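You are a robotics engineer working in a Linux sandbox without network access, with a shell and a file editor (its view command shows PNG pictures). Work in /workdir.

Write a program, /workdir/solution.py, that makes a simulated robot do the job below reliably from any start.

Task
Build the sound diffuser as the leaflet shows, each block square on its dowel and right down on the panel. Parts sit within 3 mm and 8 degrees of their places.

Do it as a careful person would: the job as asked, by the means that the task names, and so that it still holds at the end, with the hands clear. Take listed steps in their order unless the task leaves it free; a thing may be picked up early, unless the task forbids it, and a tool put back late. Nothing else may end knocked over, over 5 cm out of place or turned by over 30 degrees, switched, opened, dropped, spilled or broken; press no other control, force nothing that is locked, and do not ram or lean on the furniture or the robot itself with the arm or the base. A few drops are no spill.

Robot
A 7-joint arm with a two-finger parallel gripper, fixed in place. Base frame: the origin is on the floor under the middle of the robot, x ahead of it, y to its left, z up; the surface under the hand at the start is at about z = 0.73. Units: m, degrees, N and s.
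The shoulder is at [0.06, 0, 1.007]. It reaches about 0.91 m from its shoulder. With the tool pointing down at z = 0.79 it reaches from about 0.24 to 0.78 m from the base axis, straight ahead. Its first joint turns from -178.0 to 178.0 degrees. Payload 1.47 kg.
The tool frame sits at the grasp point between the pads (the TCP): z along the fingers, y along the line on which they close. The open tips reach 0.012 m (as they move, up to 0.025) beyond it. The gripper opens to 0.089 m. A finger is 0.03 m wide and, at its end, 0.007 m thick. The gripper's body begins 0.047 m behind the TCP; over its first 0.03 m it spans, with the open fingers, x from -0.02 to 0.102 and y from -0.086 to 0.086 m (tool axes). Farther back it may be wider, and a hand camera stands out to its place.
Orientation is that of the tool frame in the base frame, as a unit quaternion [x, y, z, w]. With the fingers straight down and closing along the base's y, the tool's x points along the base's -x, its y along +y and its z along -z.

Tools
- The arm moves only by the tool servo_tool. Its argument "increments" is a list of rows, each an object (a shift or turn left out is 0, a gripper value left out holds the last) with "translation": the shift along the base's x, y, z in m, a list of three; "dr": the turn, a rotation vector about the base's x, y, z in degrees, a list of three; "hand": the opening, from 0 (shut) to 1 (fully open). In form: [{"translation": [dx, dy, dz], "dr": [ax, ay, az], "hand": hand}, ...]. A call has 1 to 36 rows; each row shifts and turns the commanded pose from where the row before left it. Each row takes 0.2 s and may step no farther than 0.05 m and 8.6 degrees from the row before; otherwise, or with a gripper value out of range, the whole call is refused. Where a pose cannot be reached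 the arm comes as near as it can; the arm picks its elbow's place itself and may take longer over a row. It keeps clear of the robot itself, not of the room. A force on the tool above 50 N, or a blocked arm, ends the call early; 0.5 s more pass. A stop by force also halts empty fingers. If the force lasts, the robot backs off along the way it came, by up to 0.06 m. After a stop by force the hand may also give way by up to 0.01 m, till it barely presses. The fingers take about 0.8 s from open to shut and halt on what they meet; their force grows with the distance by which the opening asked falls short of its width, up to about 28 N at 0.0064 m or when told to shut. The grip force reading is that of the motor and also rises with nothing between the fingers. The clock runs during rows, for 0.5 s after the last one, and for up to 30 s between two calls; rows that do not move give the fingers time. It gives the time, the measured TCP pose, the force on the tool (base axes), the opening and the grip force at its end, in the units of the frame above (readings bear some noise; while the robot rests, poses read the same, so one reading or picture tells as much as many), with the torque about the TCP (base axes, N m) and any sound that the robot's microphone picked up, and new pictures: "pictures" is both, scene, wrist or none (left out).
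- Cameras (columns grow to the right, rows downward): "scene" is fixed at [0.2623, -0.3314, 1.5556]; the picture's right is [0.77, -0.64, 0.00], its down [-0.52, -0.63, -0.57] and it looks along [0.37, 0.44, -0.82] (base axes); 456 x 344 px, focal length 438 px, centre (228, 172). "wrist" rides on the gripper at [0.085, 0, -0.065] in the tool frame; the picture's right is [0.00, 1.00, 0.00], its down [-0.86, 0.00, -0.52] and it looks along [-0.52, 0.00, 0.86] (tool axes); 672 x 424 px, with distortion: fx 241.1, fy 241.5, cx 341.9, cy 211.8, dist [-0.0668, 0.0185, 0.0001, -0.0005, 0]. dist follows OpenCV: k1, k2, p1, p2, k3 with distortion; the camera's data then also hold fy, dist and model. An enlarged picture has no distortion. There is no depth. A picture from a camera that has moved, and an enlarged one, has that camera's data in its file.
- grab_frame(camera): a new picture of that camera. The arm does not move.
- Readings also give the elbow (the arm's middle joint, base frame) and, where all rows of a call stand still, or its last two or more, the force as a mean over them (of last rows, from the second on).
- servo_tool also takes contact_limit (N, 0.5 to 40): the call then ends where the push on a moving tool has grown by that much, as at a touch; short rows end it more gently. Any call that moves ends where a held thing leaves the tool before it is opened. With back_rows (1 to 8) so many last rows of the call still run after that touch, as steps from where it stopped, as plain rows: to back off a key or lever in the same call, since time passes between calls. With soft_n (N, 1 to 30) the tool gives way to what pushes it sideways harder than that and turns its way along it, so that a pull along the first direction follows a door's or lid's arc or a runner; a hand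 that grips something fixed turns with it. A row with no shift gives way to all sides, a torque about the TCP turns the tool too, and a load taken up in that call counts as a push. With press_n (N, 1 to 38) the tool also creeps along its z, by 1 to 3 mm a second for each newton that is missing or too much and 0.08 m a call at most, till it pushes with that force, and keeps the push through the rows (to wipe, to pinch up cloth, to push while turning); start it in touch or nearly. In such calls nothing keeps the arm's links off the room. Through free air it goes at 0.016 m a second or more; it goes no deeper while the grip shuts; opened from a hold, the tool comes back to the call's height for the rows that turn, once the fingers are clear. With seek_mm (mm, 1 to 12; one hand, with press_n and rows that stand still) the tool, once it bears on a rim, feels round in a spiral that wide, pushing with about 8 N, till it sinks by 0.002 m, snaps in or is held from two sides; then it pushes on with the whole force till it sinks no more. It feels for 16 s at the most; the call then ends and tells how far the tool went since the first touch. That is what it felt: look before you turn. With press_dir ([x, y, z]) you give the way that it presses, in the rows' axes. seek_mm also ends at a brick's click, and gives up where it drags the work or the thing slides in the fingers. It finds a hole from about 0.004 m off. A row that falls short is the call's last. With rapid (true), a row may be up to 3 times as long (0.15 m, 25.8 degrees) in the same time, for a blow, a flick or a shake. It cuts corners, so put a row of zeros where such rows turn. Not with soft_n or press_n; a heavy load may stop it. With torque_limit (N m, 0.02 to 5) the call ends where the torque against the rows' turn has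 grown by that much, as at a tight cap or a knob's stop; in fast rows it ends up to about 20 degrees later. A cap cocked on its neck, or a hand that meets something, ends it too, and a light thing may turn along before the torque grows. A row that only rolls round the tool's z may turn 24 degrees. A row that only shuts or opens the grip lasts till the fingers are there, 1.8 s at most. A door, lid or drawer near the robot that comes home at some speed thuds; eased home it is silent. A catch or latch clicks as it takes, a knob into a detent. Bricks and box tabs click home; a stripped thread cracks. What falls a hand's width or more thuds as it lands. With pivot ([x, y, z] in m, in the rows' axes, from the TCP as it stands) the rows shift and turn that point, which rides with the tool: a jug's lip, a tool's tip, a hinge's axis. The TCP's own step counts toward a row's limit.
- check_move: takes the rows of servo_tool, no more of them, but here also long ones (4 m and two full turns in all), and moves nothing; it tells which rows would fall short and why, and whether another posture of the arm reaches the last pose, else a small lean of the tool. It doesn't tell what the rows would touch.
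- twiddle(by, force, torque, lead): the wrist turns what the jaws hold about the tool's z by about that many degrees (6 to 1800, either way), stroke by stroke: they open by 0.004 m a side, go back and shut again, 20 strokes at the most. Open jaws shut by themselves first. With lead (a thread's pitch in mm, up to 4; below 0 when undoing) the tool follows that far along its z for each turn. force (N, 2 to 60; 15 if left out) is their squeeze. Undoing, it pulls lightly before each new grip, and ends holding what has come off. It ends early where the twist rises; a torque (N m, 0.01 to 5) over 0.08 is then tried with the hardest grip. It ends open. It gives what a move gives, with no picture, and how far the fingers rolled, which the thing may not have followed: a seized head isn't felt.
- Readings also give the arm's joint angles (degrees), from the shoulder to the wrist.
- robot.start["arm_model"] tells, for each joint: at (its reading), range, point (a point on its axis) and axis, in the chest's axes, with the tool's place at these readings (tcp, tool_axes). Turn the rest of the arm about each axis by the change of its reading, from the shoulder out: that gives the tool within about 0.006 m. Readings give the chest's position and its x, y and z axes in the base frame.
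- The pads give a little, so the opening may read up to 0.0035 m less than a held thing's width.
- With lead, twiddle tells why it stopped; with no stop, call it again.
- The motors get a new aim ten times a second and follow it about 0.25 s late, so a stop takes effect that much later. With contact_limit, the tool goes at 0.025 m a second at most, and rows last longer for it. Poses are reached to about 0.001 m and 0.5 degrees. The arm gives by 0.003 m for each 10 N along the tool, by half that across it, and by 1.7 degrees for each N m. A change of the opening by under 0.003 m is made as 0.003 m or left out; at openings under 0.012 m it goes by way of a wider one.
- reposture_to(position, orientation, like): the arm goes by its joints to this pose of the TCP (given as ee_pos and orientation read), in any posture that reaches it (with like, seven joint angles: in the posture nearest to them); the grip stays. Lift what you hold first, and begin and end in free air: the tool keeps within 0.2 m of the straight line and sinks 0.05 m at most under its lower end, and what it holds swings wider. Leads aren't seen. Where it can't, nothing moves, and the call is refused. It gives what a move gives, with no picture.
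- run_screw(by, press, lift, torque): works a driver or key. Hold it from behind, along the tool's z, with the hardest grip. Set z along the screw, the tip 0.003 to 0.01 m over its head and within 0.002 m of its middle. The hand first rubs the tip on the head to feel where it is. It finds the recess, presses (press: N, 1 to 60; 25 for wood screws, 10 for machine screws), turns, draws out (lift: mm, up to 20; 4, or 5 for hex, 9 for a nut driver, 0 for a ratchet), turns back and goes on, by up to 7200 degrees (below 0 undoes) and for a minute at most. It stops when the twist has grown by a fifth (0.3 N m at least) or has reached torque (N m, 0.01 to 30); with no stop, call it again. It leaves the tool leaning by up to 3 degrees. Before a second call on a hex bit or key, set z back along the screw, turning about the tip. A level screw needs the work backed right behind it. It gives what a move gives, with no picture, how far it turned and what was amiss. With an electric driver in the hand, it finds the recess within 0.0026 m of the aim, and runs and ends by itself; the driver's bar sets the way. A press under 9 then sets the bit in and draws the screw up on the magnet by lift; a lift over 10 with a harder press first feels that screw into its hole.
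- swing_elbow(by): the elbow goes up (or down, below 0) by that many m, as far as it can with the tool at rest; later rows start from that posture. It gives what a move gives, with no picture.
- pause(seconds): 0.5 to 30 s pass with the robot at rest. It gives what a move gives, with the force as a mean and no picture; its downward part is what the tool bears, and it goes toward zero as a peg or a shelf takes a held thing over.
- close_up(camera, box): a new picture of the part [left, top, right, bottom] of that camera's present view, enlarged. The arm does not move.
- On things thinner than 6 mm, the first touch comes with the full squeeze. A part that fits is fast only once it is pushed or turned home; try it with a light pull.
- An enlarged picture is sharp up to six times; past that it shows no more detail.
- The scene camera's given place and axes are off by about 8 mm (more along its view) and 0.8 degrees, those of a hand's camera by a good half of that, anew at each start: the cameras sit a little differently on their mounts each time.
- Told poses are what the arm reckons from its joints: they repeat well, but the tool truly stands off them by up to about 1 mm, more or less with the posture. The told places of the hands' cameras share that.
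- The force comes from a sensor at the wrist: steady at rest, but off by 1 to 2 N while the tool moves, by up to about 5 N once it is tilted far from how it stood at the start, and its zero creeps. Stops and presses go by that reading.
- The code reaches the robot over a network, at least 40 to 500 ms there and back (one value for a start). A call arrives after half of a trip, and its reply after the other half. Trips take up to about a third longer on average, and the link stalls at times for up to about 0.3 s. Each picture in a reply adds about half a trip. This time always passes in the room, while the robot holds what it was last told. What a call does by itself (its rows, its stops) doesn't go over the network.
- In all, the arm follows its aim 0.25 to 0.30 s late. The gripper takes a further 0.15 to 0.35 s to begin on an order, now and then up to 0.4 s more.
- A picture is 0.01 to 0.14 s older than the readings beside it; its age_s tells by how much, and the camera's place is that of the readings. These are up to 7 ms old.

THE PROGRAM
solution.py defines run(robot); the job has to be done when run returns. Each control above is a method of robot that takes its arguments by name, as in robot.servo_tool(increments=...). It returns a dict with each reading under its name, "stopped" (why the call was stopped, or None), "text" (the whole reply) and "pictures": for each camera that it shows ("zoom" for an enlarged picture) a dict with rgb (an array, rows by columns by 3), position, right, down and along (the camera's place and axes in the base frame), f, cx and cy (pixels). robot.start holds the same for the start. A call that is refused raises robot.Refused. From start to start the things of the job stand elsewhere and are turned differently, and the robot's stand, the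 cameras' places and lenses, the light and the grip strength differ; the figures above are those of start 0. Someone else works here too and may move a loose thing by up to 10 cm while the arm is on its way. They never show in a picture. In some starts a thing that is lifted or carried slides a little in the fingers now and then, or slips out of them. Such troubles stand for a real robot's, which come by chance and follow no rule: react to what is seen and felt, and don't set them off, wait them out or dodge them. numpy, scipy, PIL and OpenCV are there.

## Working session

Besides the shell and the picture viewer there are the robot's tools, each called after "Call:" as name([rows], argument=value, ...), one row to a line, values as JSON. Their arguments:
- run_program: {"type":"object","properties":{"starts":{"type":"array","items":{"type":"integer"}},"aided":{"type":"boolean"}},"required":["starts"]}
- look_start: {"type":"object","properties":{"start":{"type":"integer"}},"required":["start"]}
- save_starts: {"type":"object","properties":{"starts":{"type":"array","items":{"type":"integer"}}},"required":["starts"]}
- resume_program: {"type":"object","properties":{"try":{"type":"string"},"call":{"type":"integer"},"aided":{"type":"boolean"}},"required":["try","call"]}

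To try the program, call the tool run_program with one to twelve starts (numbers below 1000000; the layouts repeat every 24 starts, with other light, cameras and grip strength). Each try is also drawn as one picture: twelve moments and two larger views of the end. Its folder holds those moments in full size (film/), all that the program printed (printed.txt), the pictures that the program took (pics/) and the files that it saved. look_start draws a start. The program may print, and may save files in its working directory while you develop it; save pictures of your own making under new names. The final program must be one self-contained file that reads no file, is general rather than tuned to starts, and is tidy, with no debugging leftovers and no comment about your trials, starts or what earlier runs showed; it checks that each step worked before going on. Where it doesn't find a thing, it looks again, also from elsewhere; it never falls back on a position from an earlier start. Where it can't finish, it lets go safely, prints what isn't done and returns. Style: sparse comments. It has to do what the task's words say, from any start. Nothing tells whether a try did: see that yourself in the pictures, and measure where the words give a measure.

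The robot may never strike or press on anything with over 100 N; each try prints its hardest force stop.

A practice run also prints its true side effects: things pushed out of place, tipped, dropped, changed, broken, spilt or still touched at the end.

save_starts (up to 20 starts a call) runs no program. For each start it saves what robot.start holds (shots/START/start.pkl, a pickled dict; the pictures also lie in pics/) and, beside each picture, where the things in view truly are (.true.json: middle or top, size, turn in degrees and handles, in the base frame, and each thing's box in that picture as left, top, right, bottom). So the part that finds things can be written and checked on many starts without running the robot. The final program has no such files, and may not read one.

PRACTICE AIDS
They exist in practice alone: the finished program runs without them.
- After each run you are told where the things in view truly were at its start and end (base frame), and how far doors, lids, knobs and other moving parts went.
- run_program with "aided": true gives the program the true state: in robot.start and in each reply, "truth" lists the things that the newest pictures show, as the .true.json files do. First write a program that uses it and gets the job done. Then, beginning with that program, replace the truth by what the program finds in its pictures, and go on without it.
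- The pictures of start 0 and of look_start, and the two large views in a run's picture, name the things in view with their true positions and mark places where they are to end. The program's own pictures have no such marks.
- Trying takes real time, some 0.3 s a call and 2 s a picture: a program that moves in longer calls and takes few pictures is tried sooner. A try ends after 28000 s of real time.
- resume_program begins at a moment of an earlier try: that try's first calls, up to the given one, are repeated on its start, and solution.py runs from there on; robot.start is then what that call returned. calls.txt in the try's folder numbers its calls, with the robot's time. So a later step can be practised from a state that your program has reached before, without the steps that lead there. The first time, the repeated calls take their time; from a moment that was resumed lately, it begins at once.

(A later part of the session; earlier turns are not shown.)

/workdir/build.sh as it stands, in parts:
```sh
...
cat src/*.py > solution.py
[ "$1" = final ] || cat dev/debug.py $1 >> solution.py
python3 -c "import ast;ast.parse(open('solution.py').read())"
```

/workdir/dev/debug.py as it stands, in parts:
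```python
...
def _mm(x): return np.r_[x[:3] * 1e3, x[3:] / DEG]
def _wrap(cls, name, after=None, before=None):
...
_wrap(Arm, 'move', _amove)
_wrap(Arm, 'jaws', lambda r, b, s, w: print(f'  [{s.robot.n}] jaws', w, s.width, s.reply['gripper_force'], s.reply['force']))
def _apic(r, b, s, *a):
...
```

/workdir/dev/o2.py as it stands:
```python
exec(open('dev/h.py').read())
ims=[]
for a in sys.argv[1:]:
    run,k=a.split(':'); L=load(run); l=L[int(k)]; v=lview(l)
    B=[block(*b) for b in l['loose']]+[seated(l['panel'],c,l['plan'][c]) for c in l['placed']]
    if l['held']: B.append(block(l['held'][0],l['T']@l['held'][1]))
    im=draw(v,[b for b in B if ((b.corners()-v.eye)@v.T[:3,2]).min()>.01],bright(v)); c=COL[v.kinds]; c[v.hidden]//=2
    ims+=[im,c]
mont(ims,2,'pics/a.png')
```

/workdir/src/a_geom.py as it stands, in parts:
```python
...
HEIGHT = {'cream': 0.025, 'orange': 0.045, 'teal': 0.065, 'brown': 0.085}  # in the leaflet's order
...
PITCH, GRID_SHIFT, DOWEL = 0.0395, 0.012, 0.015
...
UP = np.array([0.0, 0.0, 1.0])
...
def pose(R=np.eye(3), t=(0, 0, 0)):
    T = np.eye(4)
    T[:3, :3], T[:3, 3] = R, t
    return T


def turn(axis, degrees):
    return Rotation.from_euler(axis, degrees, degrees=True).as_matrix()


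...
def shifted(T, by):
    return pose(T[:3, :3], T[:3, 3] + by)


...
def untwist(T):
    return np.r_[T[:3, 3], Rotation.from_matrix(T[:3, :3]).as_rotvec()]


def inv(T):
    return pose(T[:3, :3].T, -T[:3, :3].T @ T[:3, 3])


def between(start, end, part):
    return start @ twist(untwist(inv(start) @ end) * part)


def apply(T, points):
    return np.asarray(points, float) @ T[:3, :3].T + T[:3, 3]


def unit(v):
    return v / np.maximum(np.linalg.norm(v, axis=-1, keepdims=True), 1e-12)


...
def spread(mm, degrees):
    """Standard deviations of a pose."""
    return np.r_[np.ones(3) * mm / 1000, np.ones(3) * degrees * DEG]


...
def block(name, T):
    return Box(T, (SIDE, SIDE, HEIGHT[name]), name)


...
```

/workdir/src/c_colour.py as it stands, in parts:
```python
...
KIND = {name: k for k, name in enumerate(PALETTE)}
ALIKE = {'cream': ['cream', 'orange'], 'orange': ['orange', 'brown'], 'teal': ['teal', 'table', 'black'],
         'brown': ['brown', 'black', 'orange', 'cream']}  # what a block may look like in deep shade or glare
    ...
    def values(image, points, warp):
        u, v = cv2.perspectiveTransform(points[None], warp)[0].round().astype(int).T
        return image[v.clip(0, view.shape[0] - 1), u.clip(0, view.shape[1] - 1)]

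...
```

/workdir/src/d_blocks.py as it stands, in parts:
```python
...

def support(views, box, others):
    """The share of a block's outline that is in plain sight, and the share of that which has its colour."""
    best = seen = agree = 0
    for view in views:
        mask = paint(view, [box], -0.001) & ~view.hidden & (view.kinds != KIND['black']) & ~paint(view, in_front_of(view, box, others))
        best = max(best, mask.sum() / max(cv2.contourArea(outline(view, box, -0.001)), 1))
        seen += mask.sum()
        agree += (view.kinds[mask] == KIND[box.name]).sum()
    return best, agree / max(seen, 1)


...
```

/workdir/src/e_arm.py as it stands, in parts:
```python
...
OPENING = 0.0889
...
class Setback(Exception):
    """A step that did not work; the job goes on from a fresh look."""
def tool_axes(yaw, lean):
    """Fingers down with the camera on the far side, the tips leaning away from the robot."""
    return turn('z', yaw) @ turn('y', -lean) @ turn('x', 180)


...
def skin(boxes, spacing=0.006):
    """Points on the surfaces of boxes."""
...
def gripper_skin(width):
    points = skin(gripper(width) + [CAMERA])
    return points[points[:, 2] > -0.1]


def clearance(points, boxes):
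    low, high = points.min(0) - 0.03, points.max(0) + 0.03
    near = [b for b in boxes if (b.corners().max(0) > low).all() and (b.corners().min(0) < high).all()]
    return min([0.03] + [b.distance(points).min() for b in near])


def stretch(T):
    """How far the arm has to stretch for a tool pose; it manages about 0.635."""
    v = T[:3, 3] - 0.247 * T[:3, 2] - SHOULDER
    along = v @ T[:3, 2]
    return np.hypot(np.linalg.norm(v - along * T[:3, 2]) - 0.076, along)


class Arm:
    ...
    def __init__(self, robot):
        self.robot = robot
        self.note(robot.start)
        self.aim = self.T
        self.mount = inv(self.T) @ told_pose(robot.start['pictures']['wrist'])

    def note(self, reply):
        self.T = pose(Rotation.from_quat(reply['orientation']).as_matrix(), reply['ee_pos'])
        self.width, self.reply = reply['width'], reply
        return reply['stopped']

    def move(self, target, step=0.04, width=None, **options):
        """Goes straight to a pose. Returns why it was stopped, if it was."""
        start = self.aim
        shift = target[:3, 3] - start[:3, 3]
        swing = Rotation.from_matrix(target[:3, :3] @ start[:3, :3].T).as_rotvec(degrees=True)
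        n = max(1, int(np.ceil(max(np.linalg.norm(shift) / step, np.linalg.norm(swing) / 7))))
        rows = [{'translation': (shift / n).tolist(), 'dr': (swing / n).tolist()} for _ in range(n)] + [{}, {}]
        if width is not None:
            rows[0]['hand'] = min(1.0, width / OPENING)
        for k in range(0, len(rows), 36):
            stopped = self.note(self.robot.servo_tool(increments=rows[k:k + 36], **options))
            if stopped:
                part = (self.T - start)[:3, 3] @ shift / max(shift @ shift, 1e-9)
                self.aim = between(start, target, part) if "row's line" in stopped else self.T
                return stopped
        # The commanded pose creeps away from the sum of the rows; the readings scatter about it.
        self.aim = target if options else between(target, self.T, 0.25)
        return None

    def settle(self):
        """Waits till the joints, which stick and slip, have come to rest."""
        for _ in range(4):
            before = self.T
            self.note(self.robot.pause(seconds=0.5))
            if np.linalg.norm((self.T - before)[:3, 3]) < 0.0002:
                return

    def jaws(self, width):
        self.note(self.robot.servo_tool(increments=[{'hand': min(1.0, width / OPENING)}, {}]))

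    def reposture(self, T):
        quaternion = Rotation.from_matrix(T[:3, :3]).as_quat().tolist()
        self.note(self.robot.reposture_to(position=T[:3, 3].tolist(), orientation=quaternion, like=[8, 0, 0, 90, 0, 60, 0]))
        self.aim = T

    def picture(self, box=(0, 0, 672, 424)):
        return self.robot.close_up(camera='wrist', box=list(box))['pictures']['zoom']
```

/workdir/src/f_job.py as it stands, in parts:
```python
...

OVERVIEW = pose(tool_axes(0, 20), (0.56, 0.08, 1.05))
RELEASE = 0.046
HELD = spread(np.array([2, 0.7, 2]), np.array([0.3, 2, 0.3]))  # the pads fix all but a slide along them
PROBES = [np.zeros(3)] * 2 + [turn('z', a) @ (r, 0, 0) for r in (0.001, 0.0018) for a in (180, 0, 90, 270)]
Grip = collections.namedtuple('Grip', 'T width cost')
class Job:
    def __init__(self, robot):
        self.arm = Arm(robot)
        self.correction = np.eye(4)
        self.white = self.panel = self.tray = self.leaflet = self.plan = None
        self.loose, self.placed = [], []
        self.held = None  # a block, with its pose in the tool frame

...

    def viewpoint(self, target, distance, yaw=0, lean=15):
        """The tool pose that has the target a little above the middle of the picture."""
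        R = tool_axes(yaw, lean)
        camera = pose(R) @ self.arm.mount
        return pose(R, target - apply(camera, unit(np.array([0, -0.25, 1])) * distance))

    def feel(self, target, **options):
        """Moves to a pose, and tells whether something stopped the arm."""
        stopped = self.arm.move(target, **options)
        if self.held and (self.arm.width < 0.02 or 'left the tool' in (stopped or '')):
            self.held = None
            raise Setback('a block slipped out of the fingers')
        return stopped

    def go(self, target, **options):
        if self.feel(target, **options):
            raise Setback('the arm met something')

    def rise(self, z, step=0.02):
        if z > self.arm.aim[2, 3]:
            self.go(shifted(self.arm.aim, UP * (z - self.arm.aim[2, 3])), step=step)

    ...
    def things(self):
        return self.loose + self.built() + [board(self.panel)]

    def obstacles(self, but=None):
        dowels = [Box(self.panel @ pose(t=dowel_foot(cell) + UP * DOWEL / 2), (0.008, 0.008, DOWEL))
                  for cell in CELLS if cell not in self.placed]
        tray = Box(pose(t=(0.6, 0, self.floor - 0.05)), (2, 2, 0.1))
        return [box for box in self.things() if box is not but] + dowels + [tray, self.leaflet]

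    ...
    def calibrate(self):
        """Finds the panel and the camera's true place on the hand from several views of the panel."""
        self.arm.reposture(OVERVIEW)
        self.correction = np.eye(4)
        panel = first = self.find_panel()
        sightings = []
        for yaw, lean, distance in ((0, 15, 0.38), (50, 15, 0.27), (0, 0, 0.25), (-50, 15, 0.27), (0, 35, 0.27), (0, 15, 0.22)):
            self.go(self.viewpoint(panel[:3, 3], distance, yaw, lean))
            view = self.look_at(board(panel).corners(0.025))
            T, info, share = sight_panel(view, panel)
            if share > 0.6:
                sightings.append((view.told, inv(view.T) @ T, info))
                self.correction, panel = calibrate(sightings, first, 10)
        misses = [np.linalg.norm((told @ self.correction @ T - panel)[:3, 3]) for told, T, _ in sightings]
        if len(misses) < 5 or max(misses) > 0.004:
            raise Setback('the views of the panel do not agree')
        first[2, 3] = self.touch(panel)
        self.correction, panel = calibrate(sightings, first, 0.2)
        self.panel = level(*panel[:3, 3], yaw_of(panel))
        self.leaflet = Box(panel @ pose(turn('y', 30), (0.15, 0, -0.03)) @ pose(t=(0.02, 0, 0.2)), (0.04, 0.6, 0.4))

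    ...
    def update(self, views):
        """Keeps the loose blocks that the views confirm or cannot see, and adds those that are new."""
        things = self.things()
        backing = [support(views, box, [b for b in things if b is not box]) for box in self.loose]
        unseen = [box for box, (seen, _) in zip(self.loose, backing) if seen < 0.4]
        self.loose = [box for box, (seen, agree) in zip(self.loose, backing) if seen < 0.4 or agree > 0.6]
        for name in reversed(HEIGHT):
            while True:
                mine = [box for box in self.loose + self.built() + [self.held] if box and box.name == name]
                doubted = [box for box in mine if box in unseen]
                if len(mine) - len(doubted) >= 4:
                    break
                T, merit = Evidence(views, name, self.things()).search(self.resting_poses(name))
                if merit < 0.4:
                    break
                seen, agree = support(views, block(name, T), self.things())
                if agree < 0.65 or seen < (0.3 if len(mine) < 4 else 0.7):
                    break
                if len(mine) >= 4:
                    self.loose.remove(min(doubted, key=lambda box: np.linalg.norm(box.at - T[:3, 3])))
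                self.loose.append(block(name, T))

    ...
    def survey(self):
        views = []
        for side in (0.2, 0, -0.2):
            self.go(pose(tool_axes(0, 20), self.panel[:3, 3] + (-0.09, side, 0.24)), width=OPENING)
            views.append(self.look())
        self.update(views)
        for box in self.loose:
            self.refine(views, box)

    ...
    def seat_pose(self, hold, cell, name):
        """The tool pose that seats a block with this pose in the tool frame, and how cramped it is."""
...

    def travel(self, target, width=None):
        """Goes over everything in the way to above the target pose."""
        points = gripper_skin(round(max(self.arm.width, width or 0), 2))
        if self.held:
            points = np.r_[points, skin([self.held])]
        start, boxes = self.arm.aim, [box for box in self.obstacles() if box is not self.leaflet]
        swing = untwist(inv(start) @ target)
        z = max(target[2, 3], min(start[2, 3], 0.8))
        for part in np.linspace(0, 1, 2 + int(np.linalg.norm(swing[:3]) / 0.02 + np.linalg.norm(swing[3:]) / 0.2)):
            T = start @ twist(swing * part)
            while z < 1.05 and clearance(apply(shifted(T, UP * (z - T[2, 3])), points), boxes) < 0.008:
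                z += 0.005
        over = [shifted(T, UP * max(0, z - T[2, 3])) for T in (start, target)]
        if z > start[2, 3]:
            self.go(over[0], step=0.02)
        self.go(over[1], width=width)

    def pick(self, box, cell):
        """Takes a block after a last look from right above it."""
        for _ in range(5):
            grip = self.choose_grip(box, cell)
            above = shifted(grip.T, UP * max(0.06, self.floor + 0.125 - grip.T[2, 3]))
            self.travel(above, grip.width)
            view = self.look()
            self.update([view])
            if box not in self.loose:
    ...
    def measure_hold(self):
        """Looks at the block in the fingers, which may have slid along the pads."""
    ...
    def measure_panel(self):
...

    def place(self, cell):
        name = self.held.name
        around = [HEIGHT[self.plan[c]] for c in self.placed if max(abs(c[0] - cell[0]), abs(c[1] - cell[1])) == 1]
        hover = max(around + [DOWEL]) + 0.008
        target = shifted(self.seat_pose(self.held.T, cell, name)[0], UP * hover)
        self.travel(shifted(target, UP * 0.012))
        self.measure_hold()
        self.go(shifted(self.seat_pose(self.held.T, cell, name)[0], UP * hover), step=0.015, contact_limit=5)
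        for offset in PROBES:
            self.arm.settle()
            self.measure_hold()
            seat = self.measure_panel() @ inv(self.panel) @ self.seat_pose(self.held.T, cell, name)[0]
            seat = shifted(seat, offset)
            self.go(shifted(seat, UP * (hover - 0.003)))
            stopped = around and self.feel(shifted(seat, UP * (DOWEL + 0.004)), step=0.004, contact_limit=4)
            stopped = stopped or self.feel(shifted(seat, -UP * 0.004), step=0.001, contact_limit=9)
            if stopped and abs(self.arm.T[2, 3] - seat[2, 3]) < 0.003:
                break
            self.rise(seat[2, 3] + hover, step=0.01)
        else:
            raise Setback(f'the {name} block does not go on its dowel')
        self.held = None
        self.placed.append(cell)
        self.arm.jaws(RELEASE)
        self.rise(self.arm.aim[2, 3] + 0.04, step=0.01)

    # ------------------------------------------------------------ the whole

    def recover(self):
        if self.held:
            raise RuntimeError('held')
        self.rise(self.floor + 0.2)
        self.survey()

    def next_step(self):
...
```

View /workdir/pics/a.png

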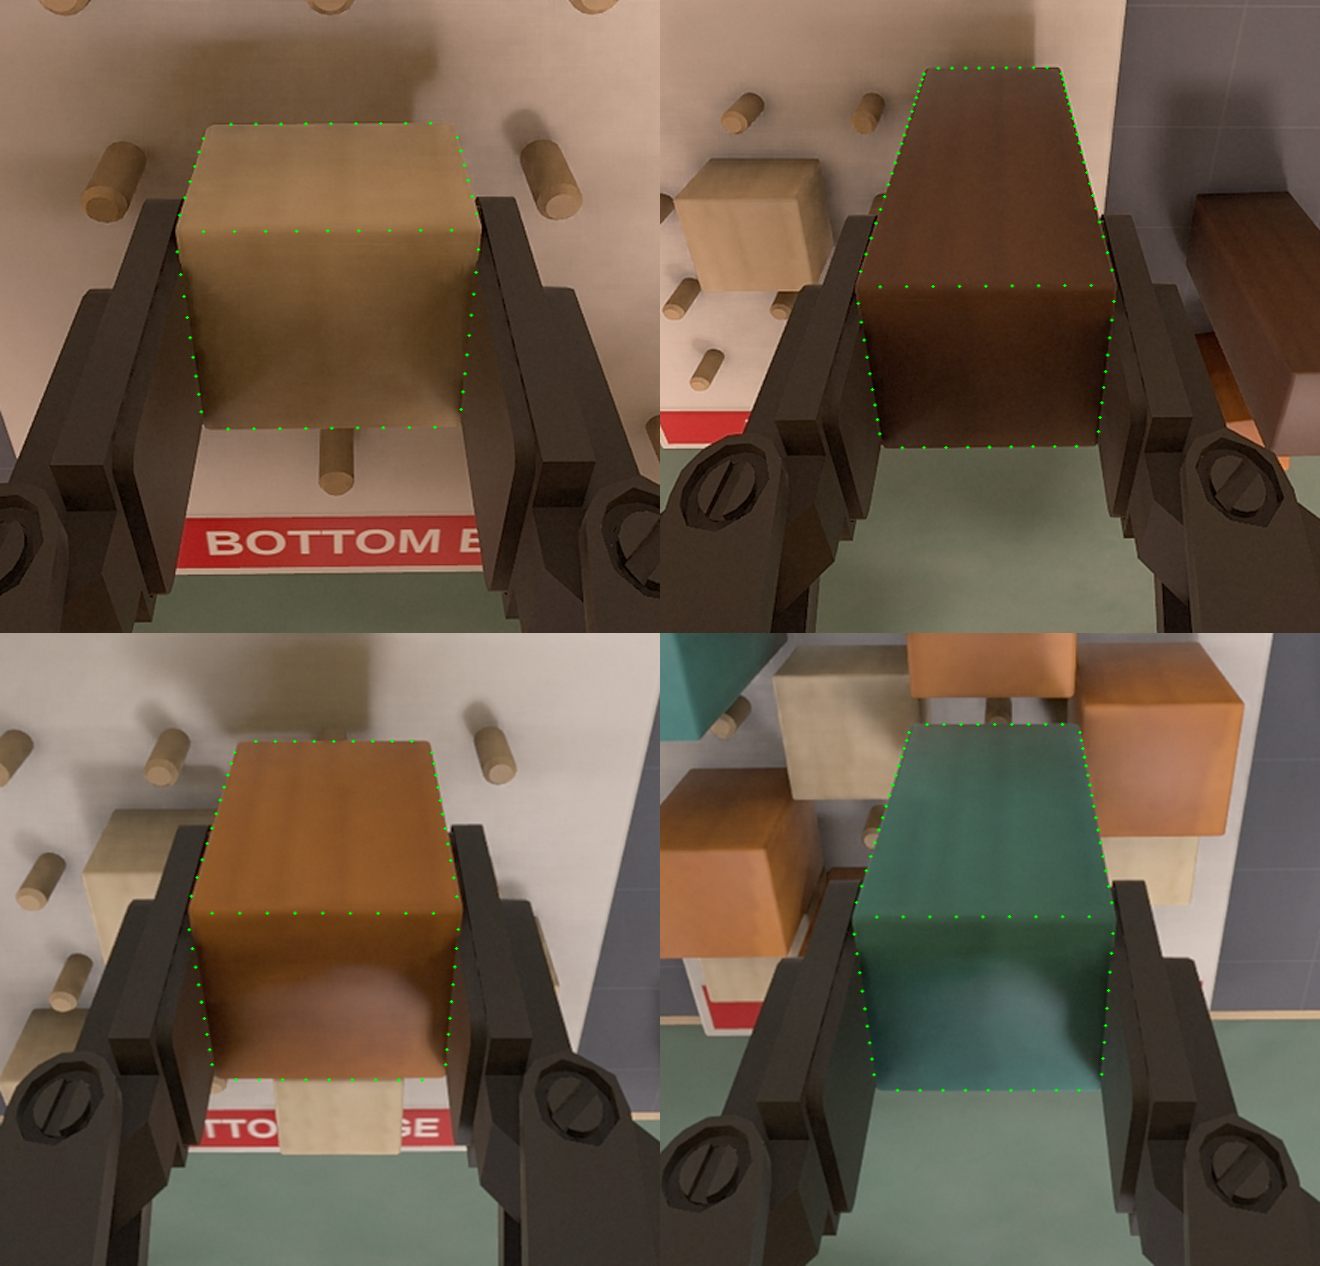

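```bash
cd /workdir; cat > dev/ed.py <<'E'
def sub(f,a,b):
    f='/workdir/'+f; s=open(f).read(); assert s.count(a)==1,(f,a,s.count(a)); open(f,'w').write(s.replace(a,b))
def cut(f,a,b,new):
    f='/workdir/'+f; s=open(f).read(); assert s.count(a)==1,(f,a,s.count(a)); i=s.index(a); j=s.index(b,i) if b else len(s); open(f,'w').write(s[:i]+new+s[j:])
J,A,D,C,B,G='src/f_job.py','src/e_arm.py','src/d_blocks.py','src/c_colour.py','src/b_view.py','src/a_geom.py'
E
python3 - <<'E'
exec(open('/workdir/dev/ed.py').read())
sub(A,'''        # The commanded pose creeps away from the sum of the rows; the readings scatter about it.
        self.aim = target if options else between(target, self.T, 0.25)
        return None
''','''        # The commanded pose creeps away from the sum of the rows; the readings scatter about it.
        self.aim = target if options else between(target, self.T, 1.0 if self.pressed else 0.25)
        self.pressed &= bool(options)
        return None

    def press(self):
        """Pushes straight down while giving way sideways, so that a chamfer can guide the held block."""
        stopped = self.note(self.robot.servo_tool(increments=[{}] * 15, press_n=6, press_dir=[0, 0, -1], soft_n=1))
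        self.aim, self.pressed = self.T, True
        return stopped
''')
sub(A,'''        self.aim = self.T
        self.mount''','''        self.aim, self.pressed = self.T, False
        self.mount''')
sub(A,'like=[8, 0, 0, 90, 0, 60, 0]','like=[20, 10, -15, 100, 0, 60, 0]')
sub(J,'OVERVIEW = pose(tool_axes(0, 20), (0.56, 0.08, 1.05))','OVERVIEW = pose(tool_axes(0, 10), (0.6, 0.08, 1.03))')
sub(J,"PROBES = [np.zeros(3)] * 2 + [turn('z', a) @ (r, 0, 0) for r in (0.001, 0.0018) for a in (180, 0, 90, 270)]","PROBES = [np.zeros(3)] * 2 + [turn('z', a) @ (0.0018, 0, 0) for a in (180, 0, 120, 300, 240, 60)]")
cut(J,'    def viewpoint(','    def feel(','''    def viewpoint(self, target, distance, yaw=0, lean=5):
        """A tool pose within reach that has the target a little above the middle of the picture."""
        while True:
            R = tool_axes(yaw, lean)
            T = pose(R, target - apply(pose(R) @ self.arm.mount, unit(np.array([0, -0.25, 1])) * distance))
            if stretch(T) < 0.61 or lean >= 45:
                return T
            lean += 5

''')
sub(J,'''    def go(self, target''','''    def check_grip(self, stopped):
        if self.held and (self.arm.width < 0.02 or 'left the tool' in (stopped or '')):
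            self.held = None
            raise Setback('a block slipped out of the fingers')
        return stopped

    def go(self, target''')
cut(J,'''        stopped = self.arm.move(target, **options)''','    def check_grip','''        return self.check_grip(self.arm.move(target, **options))

''')
sub(J,'((0, 15, 0.38), (50, 15, 0.27), (0, 0, 0.25), (-50, 15, 0.27), (0, 35, 0.27), (0, 15, 0.22))','((0, 10, 0.35), (50, 10, 0.27), (0, 0, 0.25), (-50, 10, 0.27), (0, 22, 0.27), (0, 10, 0.2))')
cut(J,'''        for side in (0.2, 0, -0.2):''','''            views.append''','''        if abs(self.arm.reply['joint angles'][2]) > 45:
            self.go(OVERVIEW)
            self.arm.reposture(OVERVIEW)
        for side in (0.22, 0, -0.22):
            self.go(self.viewpoint(self.panel[:3, 3] + (0, side, 0), 0.32), width=OPENING)
''')
cut(J,'    def travel(','    def pick(','''    def travel(self, target, width=None):
        """Goes over everything that may stand in the way to above the target pose."""
        points = gripper_skin(round(max(self.arm.width, width or 0), 2))
        if self.held:
            points = np.r_[points, skin([self.held])]
        start, boxes = self.arm.aim, [box for box in self.obstacles() if box is not self.leaflet]
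        steps = 2 + int(np.linalg.norm(untwist(inv(start) @ target) / spread(20, 10)))
        z = 0.0
        for part in np.linspace(0, 1, steps):
            T = between(start, target, part)
            hanging = apply(T, points) - UP * T[2, 3]
            z = max(z, self.floor + max(HEIGHT.values()) + 0.008 - hanging[:, 2].min())
            while z < 1.05 and clearance(hanging + UP * z, boxes) < 0.008:
                z += 0.005
        self.rise(z)
        self.go(shifted(target, UP * max(0, z - target[2, 3])), width=width)

''')
cut(J,'    def place(','    # ------------------------------------------------------------ the whole','''    def insert(self, seat, between_blocks):
        """Lowers the held block to the tool pose that seats it. Returns whether it got there."""
        if between_blocks and self.feel(shifted(seat, UP * (DOWEL + 0.003)), step=0.004, contact_limit=4):
            return False
        self.feel(seat, step=0.001, contact_limit=3)
        for _ in range(3):
            before = self.arm.T[2, 3]
            self.check_grip(self.arm.press())
            if self.arm.T[2, 3] > before - 0.002 or self.arm.T[2, 3] < seat[2, 3] + 0.001:
                break
        return self.arm.T[2, 3] < seat[2, 3] + 0.003

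    def place(self, cell):
        name = self.held.name
        around = [HEIGHT[self.plan[c]] for c in self.placed if max(abs(c[0] - cell[0]), abs(c[1] - cell[1])) == 1]
        hover = max(around + [DOWEL]) + 0.008
        self.travel(shifted(self.seat_pose(self.held.T, cell, name)[0], UP * (hover + 0.012)))
        self.measure_hold()
        self.go(shifted(self.seat_pose(self.held.T, cell, name)[0], UP * hover), step=0.015, contact_limit=5)
        for offset in PROBES:
            self.arm.settle()
            self.measure_hold()
            seat = self.measure_panel() @ inv(self.panel) @ self.seat_pose(self.held.T, cell, name)[0]
            self.go(shifted(seat, offset + UP * (hover - 0.003)))
            if self.insert(shifted(seat, offset), bool(around)):
                break
            self.rise(seat[2, 3] + hover + 0.002, step=0.01)
        else:
            raise Setback(f'the {name} block does not go on its dowel')
        self.held = None
        self.placed.append(cell)
        self.arm.jaws(RELEASE)
        self.rise(self.arm.aim[2, 3] + 0.04, step=0.01)

''')
sub(J,"self.white = self.panel = self.tray = self.leaflet","self.white = self.panel = self.leaflet")
sub(J,'''        backing = [support(views, box, [b for b in things if b is not box]) for box in self.loose]''','''        backing = [support(views, box, [b for b in things if b is not box], ALIKE[box.name]) for box in self.loose]''')
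sub(J,"support(views, block(name, T), self.things())","support(views, block(name, T), self.things(), [name])")
sub(J,"if seen < 0.4 or agree > 0.6]","if seen < 0.4 or agree > 0.7]")
sub(D,"def support(views, box, others):","def support(views, box, others, colours):")
sub(D,"agree += (view.kinds[mask] == KIND[box.name]).sum()","agree += np.isin(view.kinds[mask], [KIND[name] for name in colours]).sum()")
sub('dev/debug.py',"_wrap(Arm, 'jaws'","_wrap(Arm, 'press', lambda r, b, s: print(f'  [{s.robot.n}] press', _mm(untwist(s.T @ inv(b)))[3:], (s.T - b)[:3, 3] * 1e3, s.reply['force'], r or ''), lambda s: s.T)\n_wrap(Job, 'insert', lambda r, b, s, seat, *a: print('    INSERT', r, (s.arm.T - seat)[:3, 3] * 1e3))\n_wrap(Arm, 'jaws'")
E
./build.sh
```

```text
(no output)
```

Call:
run_program(starts=[0,3,25,7], aided=true)

```text
start 0: the program ran to its end; ended at 609 s after 345 calls; force stops 0; side effects: none; picture: runs/016_start0/film.png
truly, at the start (base frame, m): diffuser back panel middle [0.672, 0.081, 0.757], turned -90.0 degrees; teal wood block middle [0.75, -0.16, 0.771], turned -102.0 degrees; brown wood block middle [0.751, -0.085, 0.781], turned -95.0 degrees; orange wood block middle [0.67, -0.234, 0.761], turned -88.0 degrees; brown wood block middle [0.671, -0.084, 0.781], turned -81.0 degrees; brown wood block middle [0.753, 0.245, 0.781], turned -99.0 degrees; cream wood block middle [0.59, -0.233, 0.751], turned -92.0 degrees; teal wood block middle [0.67, -0.159, 0.771], turned -85.0 degrees; orange wood block middle [0.591, -0.083, 0.761], turned -78.0 degrees; orange wood block middle [0.593, 0.247, 0.761], turned -96.0 degrees; teal wood block middle [0.754, 0.32, 0.771], turned -89.0 degrees; brown wood block middle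 [0.673, 0.246, 0.781], turned -82.0 degrees; cream wood block middle [0.59, -0.158, 0.751], turned -100.0 degrees; cream wood block middle [0.675, 0.396, 0.751], turned -93.0 degrees; orange wood block middle [0.594, 0.322, 0.761], turned -86.0 degrees; cream wood block middle [0.595, 0.397, 0.751], turned -79.0 degrees
truly, at the end (base frame, m): diffuser back panel middle [0.673, 0.081, 0.757], turned -90.0 degrees; teal wood block middle [0.704, 0.062, 0.793], turned -90.0 degrees; brown wood block middle [0.744, 0.021, 0.803], turned -90.0 degrees; orange wood block middle [0.743, 0.061, 0.783], turned -91.0 degrees; brown wood block middle [0.665, 0.061, 0.803], turned -91.0 degrees; brown wood block middle [0.744, 0.1, 0.803], turned -90.0 degrees; cream wood block middle [0.625, 0.141, 0.773], turned -90.0 degrees; teal wood block middle [0.625, 0.023, 0.793], turned -90.0 degrees; orange wood block middle [0.626, 0.101, 0.783], turned -91.0 degrees; orange wood block middle [0.665, 0.141, 0.783], turned -90.0 degrees; teal wood block middle [0.745, 0.14, 0.793], turned -90.0 degrees; brown wood block middle [0.705, 0.14, 0.803], turned -90.0 degrees; cream wood block middle [0.625, 0.062, 0.773], turned -91.0 degrees; cream wood block middle [0.705, 0.101, 0.773], turned -91.0 degrees; orange wood block middle [0.704, 0.021, 0.783], turned -90.0 degrees; cream wood block middle [0.664, 0.022, 0.773], turned -90.0 degrees
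placed16

start 3: the program ran to its end; ended at 674 s after 336 calls; force stops 0; side effects: none; picture: runs/016_start3/film.png
truly, at the start (base frame, m): diffuser back panel middle [0.62, 0.086, 0.757], turned -91.0 degrees; teal wood block middle [0.697, -0.155, 0.771], turned -103.0 degrees; brown wood block middle [0.698, -0.08, 0.781], turned -96.0 degrees; orange wood block middle [0.616, -0.229, 0.761], turned -89.0 degrees; brown wood block middle [0.618, -0.079, 0.781], turned -82.0 degrees; brown wood block middle [0.702, 0.25, 0.781], turned -100.0 degrees; cream wood block middle [0.536, -0.228, 0.751], turned -93.0 degrees; teal wood block middle [0.617, -0.154, 0.771], turned -86.0 degrees; orange wood block middle [0.538, -0.078, 0.761], turned -79.0 degrees; orange wood block middle [0.542, 0.252, 0.761], turned -97.0 degrees; teal wood block middle [0.703, 0.325, 0.771], turned -90.0 degrees; brown wood block middle [0.622, 0.251, 0.781], turned -83.0 degrees; cream wood block middle [0.537, -0.153, 0.751], turned -101.0 degrees; cream wood block middle [0.623, 0.401, 0.751], turned -94.0 degrees; orange wood block middle [0.543, 0.327, 0.761], turned -87.0 degrees; cream wood block middle [0.543, 0.402, 0.751], turned -80.0 degrees
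truly, at the end (base frame, m): diffuser back panel middle [0.62, 0.086, 0.757], turned -91.0 degrees; teal wood block middle [0.652, 0.066, 0.793], turned -91.0 degrees; brown wood block middle [0.691, 0.026, 0.803], turned -91.0 degrees; orange wood block middle [0.691, 0.066, 0.783], turned -90.0 degrees; brown wood block middle [0.613, 0.067, 0.803], turned -90.0 degrees; brown wood block middle [0.692, 0.105, 0.803], turned -91.0 degrees; cream wood block middle [0.573, 0.146, 0.773], turned -91.0 degrees; teal wood block middle [0.572, 0.027, 0.793], turned -91.0 degrees; orange wood block middle [0.574, 0.107, 0.783], turned -91.0 degrees; orange wood block middle [0.613, 0.146, 0.783], turned -91.0 degrees; teal wood block middle [0.692, 0.145, 0.793], turned -91.0 degrees; brown wood block middle [0.653, 0.145, 0.803], turned -90.0 degrees; cream wood block middle [0.573, 0.067, 0.773], turned -91.0 degrees; cream wood block middle [0.652, 0.106, 0.773], turned -91.0 degrees; orange wood block middle [0.652, 0.027, 0.783], turned -90.0 degrees; cream wood block middle [0.612, 0.027, 0.773], turned -91.0 degrees
SETBACK a block slipped out of the fingers
placed16

start 25: the program ran to its end; ended at 687 s after 330 calls; force stops 0; side effects: none; picture: runs/016_start25/film.png
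truly, at the start (base frame, m): diffuser back panel middle [0.636, -0.028, 0.757], turned -92.0 degrees; teal wood block middle [0.708, -0.27, 0.771], turned -104.0 degrees; brown wood block middle [0.71, -0.195, 0.781], turned -97.0 degrees; orange wood block middle [0.625, -0.343, 0.761], turned -90.0 degrees; brown wood block middle [0.63, -0.193, 0.781], turned -83.0 degrees; brown wood block middle [0.721, 0.134, 0.781], turned -101.0 degrees; cream wood block middle [0.545, -0.34, 0.751], turned -94.0 degrees; teal wood block middle [0.628, -0.268, 0.771], turned -87.0 degrees; orange wood block middle [0.55, -0.19, 0.761], turned -80.0 degrees; orange wood block middle [0.561, 0.14, 0.761], turned -98.0 degrees; teal wood block middle [0.724, 0.209, 0.771], turned -91.0 degrees; brown wood block middle [0.641, 0.137, 0.781], turned -84.0 degrees; cream wood block middle [0.548, -0.265, 0.751], turned -102.0 degrees; cream wood block middle [0.646, 0.287, 0.751], turned -95.0 degrees; orange wood block middle [0.564, 0.215, 0.761], turned -88.0 degrees; cream wood block middle [0.566, 0.29, 0.751], turned -81.0 degrees
truly, at the end (base frame, m): diffuser back panel middle [0.636, -0.028, 0.757], turned -92.0 degrees; teal wood block middle [0.709, 0.029, 0.793], turned -92.0 degrees; brown wood block middle [0.708, -0.011, 0.803], turned -92.0 degrees; orange wood block middle [0.706, -0.05, 0.783], turned -92.0 degrees; brown wood block middle [0.67, 0.03, 0.803], turned -92.0 degrees; brown wood block middle [0.705, -0.09, 0.803], turned -92.0 degrees; cream wood block middle [0.626, -0.087, 0.773], turned -92.0 degrees; teal wood block middle [0.629, -0.008, 0.793], turned -92.0 degrees; orange wood block middle [0.63, 0.031, 0.783], turned -91.0 degrees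; orange wood block middle [0.589, -0.006, 0.783], turned -91.0 degrees; teal wood block middle [0.667, -0.049, 0.793], turned -92.0 degrees; brown wood block middle [0.628, -0.048, 0.803], turned -92.0 degrees; cream wood block middle [0.587, -0.046, 0.773], turned -92.0 degrees; cream wood block middle [0.668, -0.009, 0.773], turned -92.0 degrees; orange wood block middle [0.666, -0.089, 0.783], turned -92.0 degrees; cream wood block middle [0.59, 0.032, 0.773], turned -92.0 degrees
placed16

start 7: the program ran to its end; ended at 671 s after 364 calls; force stops 1, the hardest at 74 N; side effects: none; picture: runs/016_start7/film.png
truly, at the start (base frame, m): diffuser back panel middle [0.614, 0.12, 0.757], turned -88.0 degrees; teal wood block middle [0.702, -0.117, 0.771], turned -100.0 degrees; brown wood block middle [0.7, -0.042, 0.781], turned -93.0 degrees; orange wood block middle [0.625, -0.195, 0.761], turned -86.0 degrees; brown wood block middle [0.62, -0.045, 0.781], turned -79.0 degrees; brown wood block middle [0.689, 0.288, 0.781], turned -97.0 degrees; cream wood block middle [0.545, -0.197, 0.751], turned -90.0 degrees; teal wood block middle [0.622, -0.12, 0.771], turned -83.0 degrees; orange wood block middle [0.555, -0.029, 0.761], turned 175.0 degrees; orange wood block middle [0.529, 0.283, 0.761], turned -94.0 degrees; teal wood block middle [0.687, 0.363, 0.771], turned -87.0 degrees; brown wood block middle [0.609, 0.285, 0.781], turned -80.0 degrees; cream wood block middle [0.542, -0.122, 0.751], turned -98.0 degrees; cream wood block middle [0.604, 0.435, 0.751], turned -91.0 degrees; orange wood block middle [0.527, 0.357, 0.761], turned -84.0 degrees; cream wood block middle [0.524, 0.432, 0.751], turned -77.0 degrees
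truly, at the end (base frame, m): diffuser back panel middle [0.615, 0.12, 0.757], turned -88.0 degrees; teal wood block middle [0.607, 0.14, 0.793], turned -178.0 degrees; brown wood block middle [0.688, 0.063, 0.803], turned -88.0 degrees; orange wood block middle [0.687, 0.103, 0.783], turned -88.0 degrees; brown wood block middle [0.608, 0.1, 0.803], turned -88.0 degrees; brown wood block middle [0.686, 0.143, 0.803], turned -88.0 degrees; cream wood block middle [0.566, 0.178, 0.773], turned -88.0 degrees; teal wood block middle [0.57, 0.06, 0.793], turned -88.0 degrees; orange wood block middle [0.567, 0.138, 0.783], turned -178.0 degrees; orange wood block middle [0.605, 0.18, 0.783], turned -88.0 degrees; teal wood block middle [0.684, 0.182, 0.793], turned -88.0 degrees; brown wood block middle [0.645, 0.18, 0.803], turned -88.0 degrees; cream wood block middle [0.568, 0.099, 0.773], turned -88.0 degrees; cream wood block middle [0.646, 0.141, 0.773], turned -88.0 degrees; orange wood block middle [0.648, 0.062, 0.783], turned -88.0 degrees; cream wood block middle [0.609, 0.061, 0.773], turned -88.0 degrees
SETBACK the arm met something
SETBACK a block slipped out of the fingers
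SETBACK a block slipped out of the fingers
placed16
```

```bash
cd /workdir; for s in 0 3 25 7; do echo $s $(grep INSERT runs/016_start$s/out.txt | awk '{print $2}' | cut -c1 | tr -d '\n'); done; grep -n -B9 -A12 SETBACK runs/016_start7/out.txt | cut -c1-270
```

```text
0 TTTTTTTTTFFTTTTTTT
3 TTTTTTTTTTTTTTTT
25 TTTTTTTTTTTTTTTT
7 TTTTTTTTTTTTTTTT
189-  [136] t258.9 move [648.2  62.4 806.1] err [-0.01  0.19  1.1  -0.07 -0.05 -0.22] J [24, 33, -21, 102, 16, 43, -6] F [0.0, 0.0, -0.2] w 0.038  CL
190-  [137] press [0.34 0.12 0.13] [-0.1 -0.2 -1.5] [0.1, 0.3, 5.1] 
191-    INSERT True [-0.11 -0.01 -0.4 ]
192-  [138] jaws 0.046 0.046 0.0 [-0.1, -0.1, 0.2]
193-  [139] t266.4 move [648.1  62.4 845.7] err [-1.2  -0.6  -3.5  -0.24  0.45 -0.01] J [25, 30, -21, 101, 14, 48, -5] F [-0.2, -0.1, 0.0] w 0.046  
194-PLACED (1, 3) orange cpu 19.2
195-    grip orange [337.  628.7 761.7] yaw 36.7 lean 4 depth 26.0 w 0.06 cost 1.97
196-  [140] t267.7 move [646.9  61.8 853.8] err [-0.8   0.2  -0.7  -0.12 -0.    0.11] J [25, 29, -22, 100, 13, 50, -4] F [0.0, -0.1, 0.1] w 0.046  
197-  [141] t271.9 move [336.4 628.2 864.2] err [ 30.69 -39.02  -1.87   3.29  -0.52  -5.98] J [65, 39, -3, 81, 1, 54, 32] F [-1.7, -5.6, 1.8] w 0.0601 stopped in row 18: the force on the tool passed its limit at 74 N (the readings are from after the stop); the commanded
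198:SETBACK the arm met something
199-  [142] t273.8 move [367.1 589.2 939.2] err [ 1.   -2.2  -1.07 -1.85  0.2   0.16] J [65, 37, -3, 72, 0, 67, 32] F [0.4, -1.0, 0.0] w 0.0601  
200-  [143] t276.6 move [ 602.   340.1 1001. ] err [ 0.64 -1.46 -1.97 -1.17  1.1   0.41] J [42, 33, -13, 68, 4, 77, 29] F [-0.1, -0.2, 0.0] w 0.0889  
201-  [144] picture #35 survey
202-  [145] t279.0 move [ 602.   120.1 1001. ] err [ 1.04 -1.56 -1.27 -1.04  0.64  0.07] J [32, 13, -21, 97, 3, 66, 10] F [-0.1, -0.1, 0.0] w 0.0889  
203-  [146] picture #36 survey
204-  [147] t281.4 move [ 602.   -99.9 1001. ] err [ 0.74 -0.46 -0.37 -0.81  0.3   0.19] J [15, 12, -29, 99, 7, 65, -15] F [0.0, -0.2, 0.0] w 0.0889  
205-  [148] picture #37 survey
206-    update 10 -> 10 gone [] new []
207-    refine orange [0.31 0.64 0.76] [-11.98  23.24   0.     0.     0.   -28.99] 0.5645161290322581
208-    grip orange [313.5 640.1 761.7] yaw 7.7 lean 4 depth 26.0 w 0.06 cost 1.32
209-  [149] t287.5 move [312.8 640.  864.2] err [ 10.93 -10.74   4.03   3.68   0.12  -7.84] J [66, 44, 2, 70, -5, 60, 70] F [-8.4, -43.2, -5.9] w 0.0601  
210-  [150] picture #38 pick
--
213-  [151] t291.0 move [528.7 281.4 864.2] err [-2.14  0.98 -0.77 -1.46  0.25  2.09] J [37, 19, -5, 110, -2, 48, 34] F [0.0, -0.1, 0.0] w 0.0601  
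214-  [152] picture #39 pick
215-    update 9 -> 9 gone [] new []
216-    grip orange [529.9 282.3 761.7] yaw -3.8 lean 4 depth 26.0 w 0.06 cost 1.24
217-  [153] t292.7 move [529.1 282.4 863.4] err [-1.82  0.33 -0.9  -0.95  0.25  1.58] J [37, 19, -5, 111, -2, 48, 35] F [-0.1, 0.0, -0.1] w 0.0601  
218-  [154] t296.9 move [529.1 282.4 783.3] err [-1.52  0.93 -0.38 -1.05  0.25  1.12] J [38, 28, -6, 113, 0, 37, 35] F [0.1, -0.1, 0.1] w 0.0601  CL
219-  [155] jaws 0 0.038 20.9 [-0.2, -0.4, 0.3]
220-PLACE (2, 0)
221-  [156] t300.0 move [529.1 282.4 876. ] err [-1.02  1.33 -0.36 -0.82  0.01  1.13] J [38, 18, -7, 110, -1, 49, 35] F [0.2, 0.2, 0.2] w 0.0 stopped in row 6: the held thing left the tool; the commanded pose is now the measured one 
222:SETBACK a block slipped out of the fingers
223-  [157] t301.9 move [528.1 283.7 939.2] err [ 0.3  -0.1   0.13 -0.11  0.23  0.11] J [38, 14, -6, 104, -2, 59, 35] F [0.1, -0.2, -0.1] w 0.0  
224-  [158] t303.5 move [ 602.   340.1 1001. ] err [ 0.04 -0.26 -0.47  0.1  -0.16  0.23] J [37, 31, -5, 71, 0, 74, 32] F [0.1, -0.2, 0.0] w 0.0889  
225-  [159] picture #40 survey
226-  [160] t305.9 move [ 602.   120.1 1001. ] err [-0.26 -0.46 -0.27 -0.11  0.19 -0.  ] J [23, 12, -11, 98, 1, 66, 12] F [0.0, -0.2, 0.0] w 0.0889  
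227-  [161] picture #41 survey
228-  [162] t308.3 move [ 602.   -99.9 1001. ] err [ 0.04 -0.36  0.23 -0.11  0.19 -0.  ] J [6, 11, -19, 99, 5, 65, -14] F [0.1, -0.2, 0.0] w 0.0889  
229-  [163] picture #42 survey
230-    update 8 -> 10 gone [] new [('orange', [0.528, 0.282, 0.762]), ('orange', [0.557, -0.03, 0.762])]
231-    grip orange [530.4 281.6 761.7] yaw -0.7 lean 4 depth 26.0 w 0.06 cost 1.17
232-  [164] t313.1 move [529.6 281.6 864.2] err [-0.48  0.29  0.43  0.14 -0.24  0.  ] J [36, 19, -5, 111, -1, 46, 33] F [0.1, -0.2, -0.1] w 0.0601  
233-  [165] picture #43 pick
234-    update 10 -> 10 gone [] new []
--
322-  [223] picture #56 pick
323-    update 7 -> 7 gone [] new []
324-    grip teal [ 702.3 -116.9  771.7] yaw -9.4 lean 4 depth 16.5 w 0.06 cost 1.85
325-  [224] t413.8 move [ 701.2 -116.8  872.4] err [ 0.06  0.07  0.3   0.32 -0.17 -0.01] J [-5, 38, -7, 81, 6, 58, -4] F [0.0, -0.1, 0.1] w 0.0601  
326-  [225] t417.2 move [ 701.2 -116.8  812.8] err [-0.44  0.17 -0.18  0.32 -0.17 -0.01] J [-6, 42, -6, 84, 6, 50, -4] F [0.0, 0.0, 0.0] w 0.0601  CL
327-  [226] jaws 0 0.038 21.5 [-0.1, -0.1, 0.0]
328-PLACE (1, 2)
329-  [227] t420.9 move [ 701.2 -116.8  906. ] err [-0.44  0.07  0.17  0.11  0.08 -0.02] J [-5, 36, -7, 78, 5, 63, -4] F [0.0, -0.1, -0.6] w 0.038  
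330-  [228] t422.4 move [647.2 101.  906. ] err [  28.05 -112.67    0.77   -0.09   -0.24   -6.2 ] J [3, 28, -5, 90, 2, 58, 2] F [0.0, -0.1, 0.1] w 0.0 stopped in row 3: the held thing left the tool; the commanded pose is now the measured one 
331:SETBACK a block slipped out of the fingers
332-  [229] t423.8 move [675.2 -11.7 939.2] err [ 0.    0.    0.33  0.12 -0.   -0.11] J [3, 26, -5, 87, 2, 62, 2] F [0.0, -0.1, -0.2] w 0.0  
333-  [230] t426.9 move [ 603.1  339.7 1001. ] err [-0.23 -0.47  0.63  0.   -0.04 -0.11] J [30, 31, 4, 70, -5, 75, 35] F [0.0, -0.2, -0.1] w 0.0884  
334-  [231] picture #57 survey
335-  [232] t429.3 move [ 603.1  119.7 1001. ] err [ 0.07  0.13 -0.07  0.   -0.04 -0.11] J [14, 12, -1, 98, -1, 65, 13] F [0.0, -0.1, -0.1] w 0.0884  
336-  [233] picture #58 survey
337-  [234] t431.7 move [ 603.1 -100.3 1001. ] err [ 0.27 -0.47  0.23  0.   -0.04 -0.11] J [-2, 11, -10, 99, 3, 65, -13] F [-0.1, -0.1, 0.1] w 0.0884  
338-  [235] picture #59 survey
339-    update 6 -> 7 gone [] new [('teal', [0.698, -0.092, 0.772])]
340-    grip teal [607.4 359.8 771.7] yaw -5.3 lean 4 depth 16.5 w 0.06 cost 1.76
341-  [236] t435.9 move [606.3 359.9 872.8] err [ 0.75  0.49 -0.28  0.07 -0.02 -0.13] J [32, 39, 4, 78, -6, 60, 42] F [0.1, -0.2, 0.2] w 0.0603  
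342-  [237] picture #60 pick
343-    update 7 -> 7 gone [] new []
```

```bash
cd /workdir; for s in 0 3 25 7; do echo == $s; grep -nE "update|refine" runs/016_start$s/out.txt | grep -v "gone \[\] new \[\]" | grep -v "update 0" | cut -c1-270; done; grep "update 0" runs/016_start7/out.txt;  python3 dev/o2.py 016_start7:35 016_start7:38
```

```text
== 0
66:    refine orange [0.59 0.32 0.76] [-5.46 -2.54 -0.   -0.    0.    5.86] 0.4909090909090909
173:    refine orange [0.59 0.32 0.76] [ 6.59  2.51 -0.    0.    0.   -6.4 ] 0.9583333333333334
255:    refine brown [0.67 0.24 0.78] [ -5.16  -5.39  -0.     0.     0.   -16.24] 0.9
282:    refine teal [ 0.74 -0.16  0.77] [-5.99 -0.88  0.    0.   -0.    0.23] 0.39285714285714285
288:    refine teal [ 0.74 -0.16  0.77] [-0.36  0.07  0.    0.   -0.    1.19] 0.45714285714285713
294:    refine teal [ 0.74 -0.16  0.77] [ 0.46  0.1  -0.   -0.    0.   -2.8 ] 0.45714285714285713
300:    refine teal [ 0.75 -0.16  0.77] [2.54 0.29 0.   0.   0.   1.54] 0.5714285714285714
343:    refine brown [0.67 0.24 0.78] [ 3.67  6.05 -0.   -0.   -0.   19.02] 0.925
== 3
118:    refine orange [ 0.53 -0.07  0.76] [-2.46  3.32 -0.    0.    0.    8.78] 0.49166666666666664
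173:    refine brown [0.62 0.24 0.78] [ 0.14 -7.9  -0.    0.    0.   -2.17] 0.93125
228:    refine orange [ 0.54 -0.08  0.76] [ 1.75 -5.85  0.   -0.   -0.   -5.82] 0.875
282:    refine brown [ 0.62 -0.08  0.78] [ 0.84  2.97 -0.    0.    0.   -0.48] 1.0
283:    refine teal [ 0.69 -0.15  0.77] [-0.51  4.97  0.    0.   -0.    0.52] 0.6785714285714286
362:    refine brown [0.62 0.24 0.78] [ 0.8   1.51 -0.    0.01 -0.   -4.42] 0.5703125
== 25
40:    refine cream [0.56 0.29 0.75] [-5.16  0.21 -0.    0.   -0.    0.21] 0.56
93:    refine cream [0.57 0.29 0.75] [ 5.31 -0.46  0.    0.    0.    0.24] 0.94
255:    refine teal [ 0.7  -0.27  0.77] [-1.    9.51  0.    0.   -0.    2.12] 0.35714285714285715
261:    refine teal [ 0.7  -0.27  0.77] [-0.37 -0.29 -0.    0.   -0.    0.49] 0.22857142857142856
267:    refine teal [ 0.7  -0.27  0.77] [ 0.21 -0.17 -0.    0.   -0.    1.44] 0.4714285714285714
273:    refine teal [ 0.71 -0.27  0.77] [-0.16 -8.18 -0.    0.   -0.   -3.74] 0.7357142857142858
300:    refine brown [0.64 0.14 0.78] [ 0.15  3.05  0.   -0.   -0.   10.81] 0.325
353:    refine brown [0.64 0.14 0.78] [-0.91 -3.18 -0.   -0.    0.   -9.84] 0.975
== 7
36:    refine orange [0.53 0.28 0.76] [ 3.02 -0.72  0.    0.   -0.   -0.01] 0.875
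172:    update 11 -> 11 gone [('orange', [0.555, -0.029, 0.762])] new [('orange', [0.337, 0.629, 0.762])]
207:    refine orange [0.31 0.64 0.76] [-11.98  23.24   0.     0.     0.   -28.99] 0.5645161290322581
211:    update 10 -> 9 gone [('orange', [0.314, 0.64, 0.762])] new []
230:    update 8 -> 10 gone [] new [('orange', [0.528, 0.282, 0.762]), ('orange', [0.557, -0.03, 0.762])]
289:    refine brown [0.6  0.28 0.78] [-5.27 -1.8  -0.    0.    0.    3.08] 0.7333333333333333
290:    refine teal [0.68 0.36 0.77] [-7.6  -2.25  0.    0.    0.    1.64] 0.4357142857142857
296:    refine brown [0.61 0.29 0.78] [ 6.25  3.67  0.   -0.   -0.    9.52] 0.704225352112676
297:    refine teal [0.69 0.36 0.77] [ 7.23  1.2   0.   -0.   -0.   -1.36] 0.75
339:    update 6 -> 7 gone [] new [('teal', [0.698, -0.092, 0.772])]
    update 0 -> 16 gone [] new [('brown', [0.701, -0.042, 0.782]), ('brown', [0.622, -0.046, 0.782]), ('brown', [0.608, 0.285, 0.782]), ('brown', [0.689, 0.289, 0.782]), ('teal', [0.605, 0.359, 0.772]), ('teal', [0.686, 0.363, 0.772]), ('teal', [0.624, -0.12, 0.772]), ('teal', [0.704, -0.117, 0.772]), ('orange', [0.524, 0.357, 0.762]), ('orange', [0.527, 0.282, 0.762]), ('orange', [0.627, -0.196, 0.762]), ('orange', [0.557, -0.03, 0.762]), ('cream', [0.523, 0.433, 0.752]), ('cream', [0.603, 0.436, 0.752]), ('cream', [0.548, -0.199, 0.752]), ('cream', [0.545, -0.123, 0.752])]
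```

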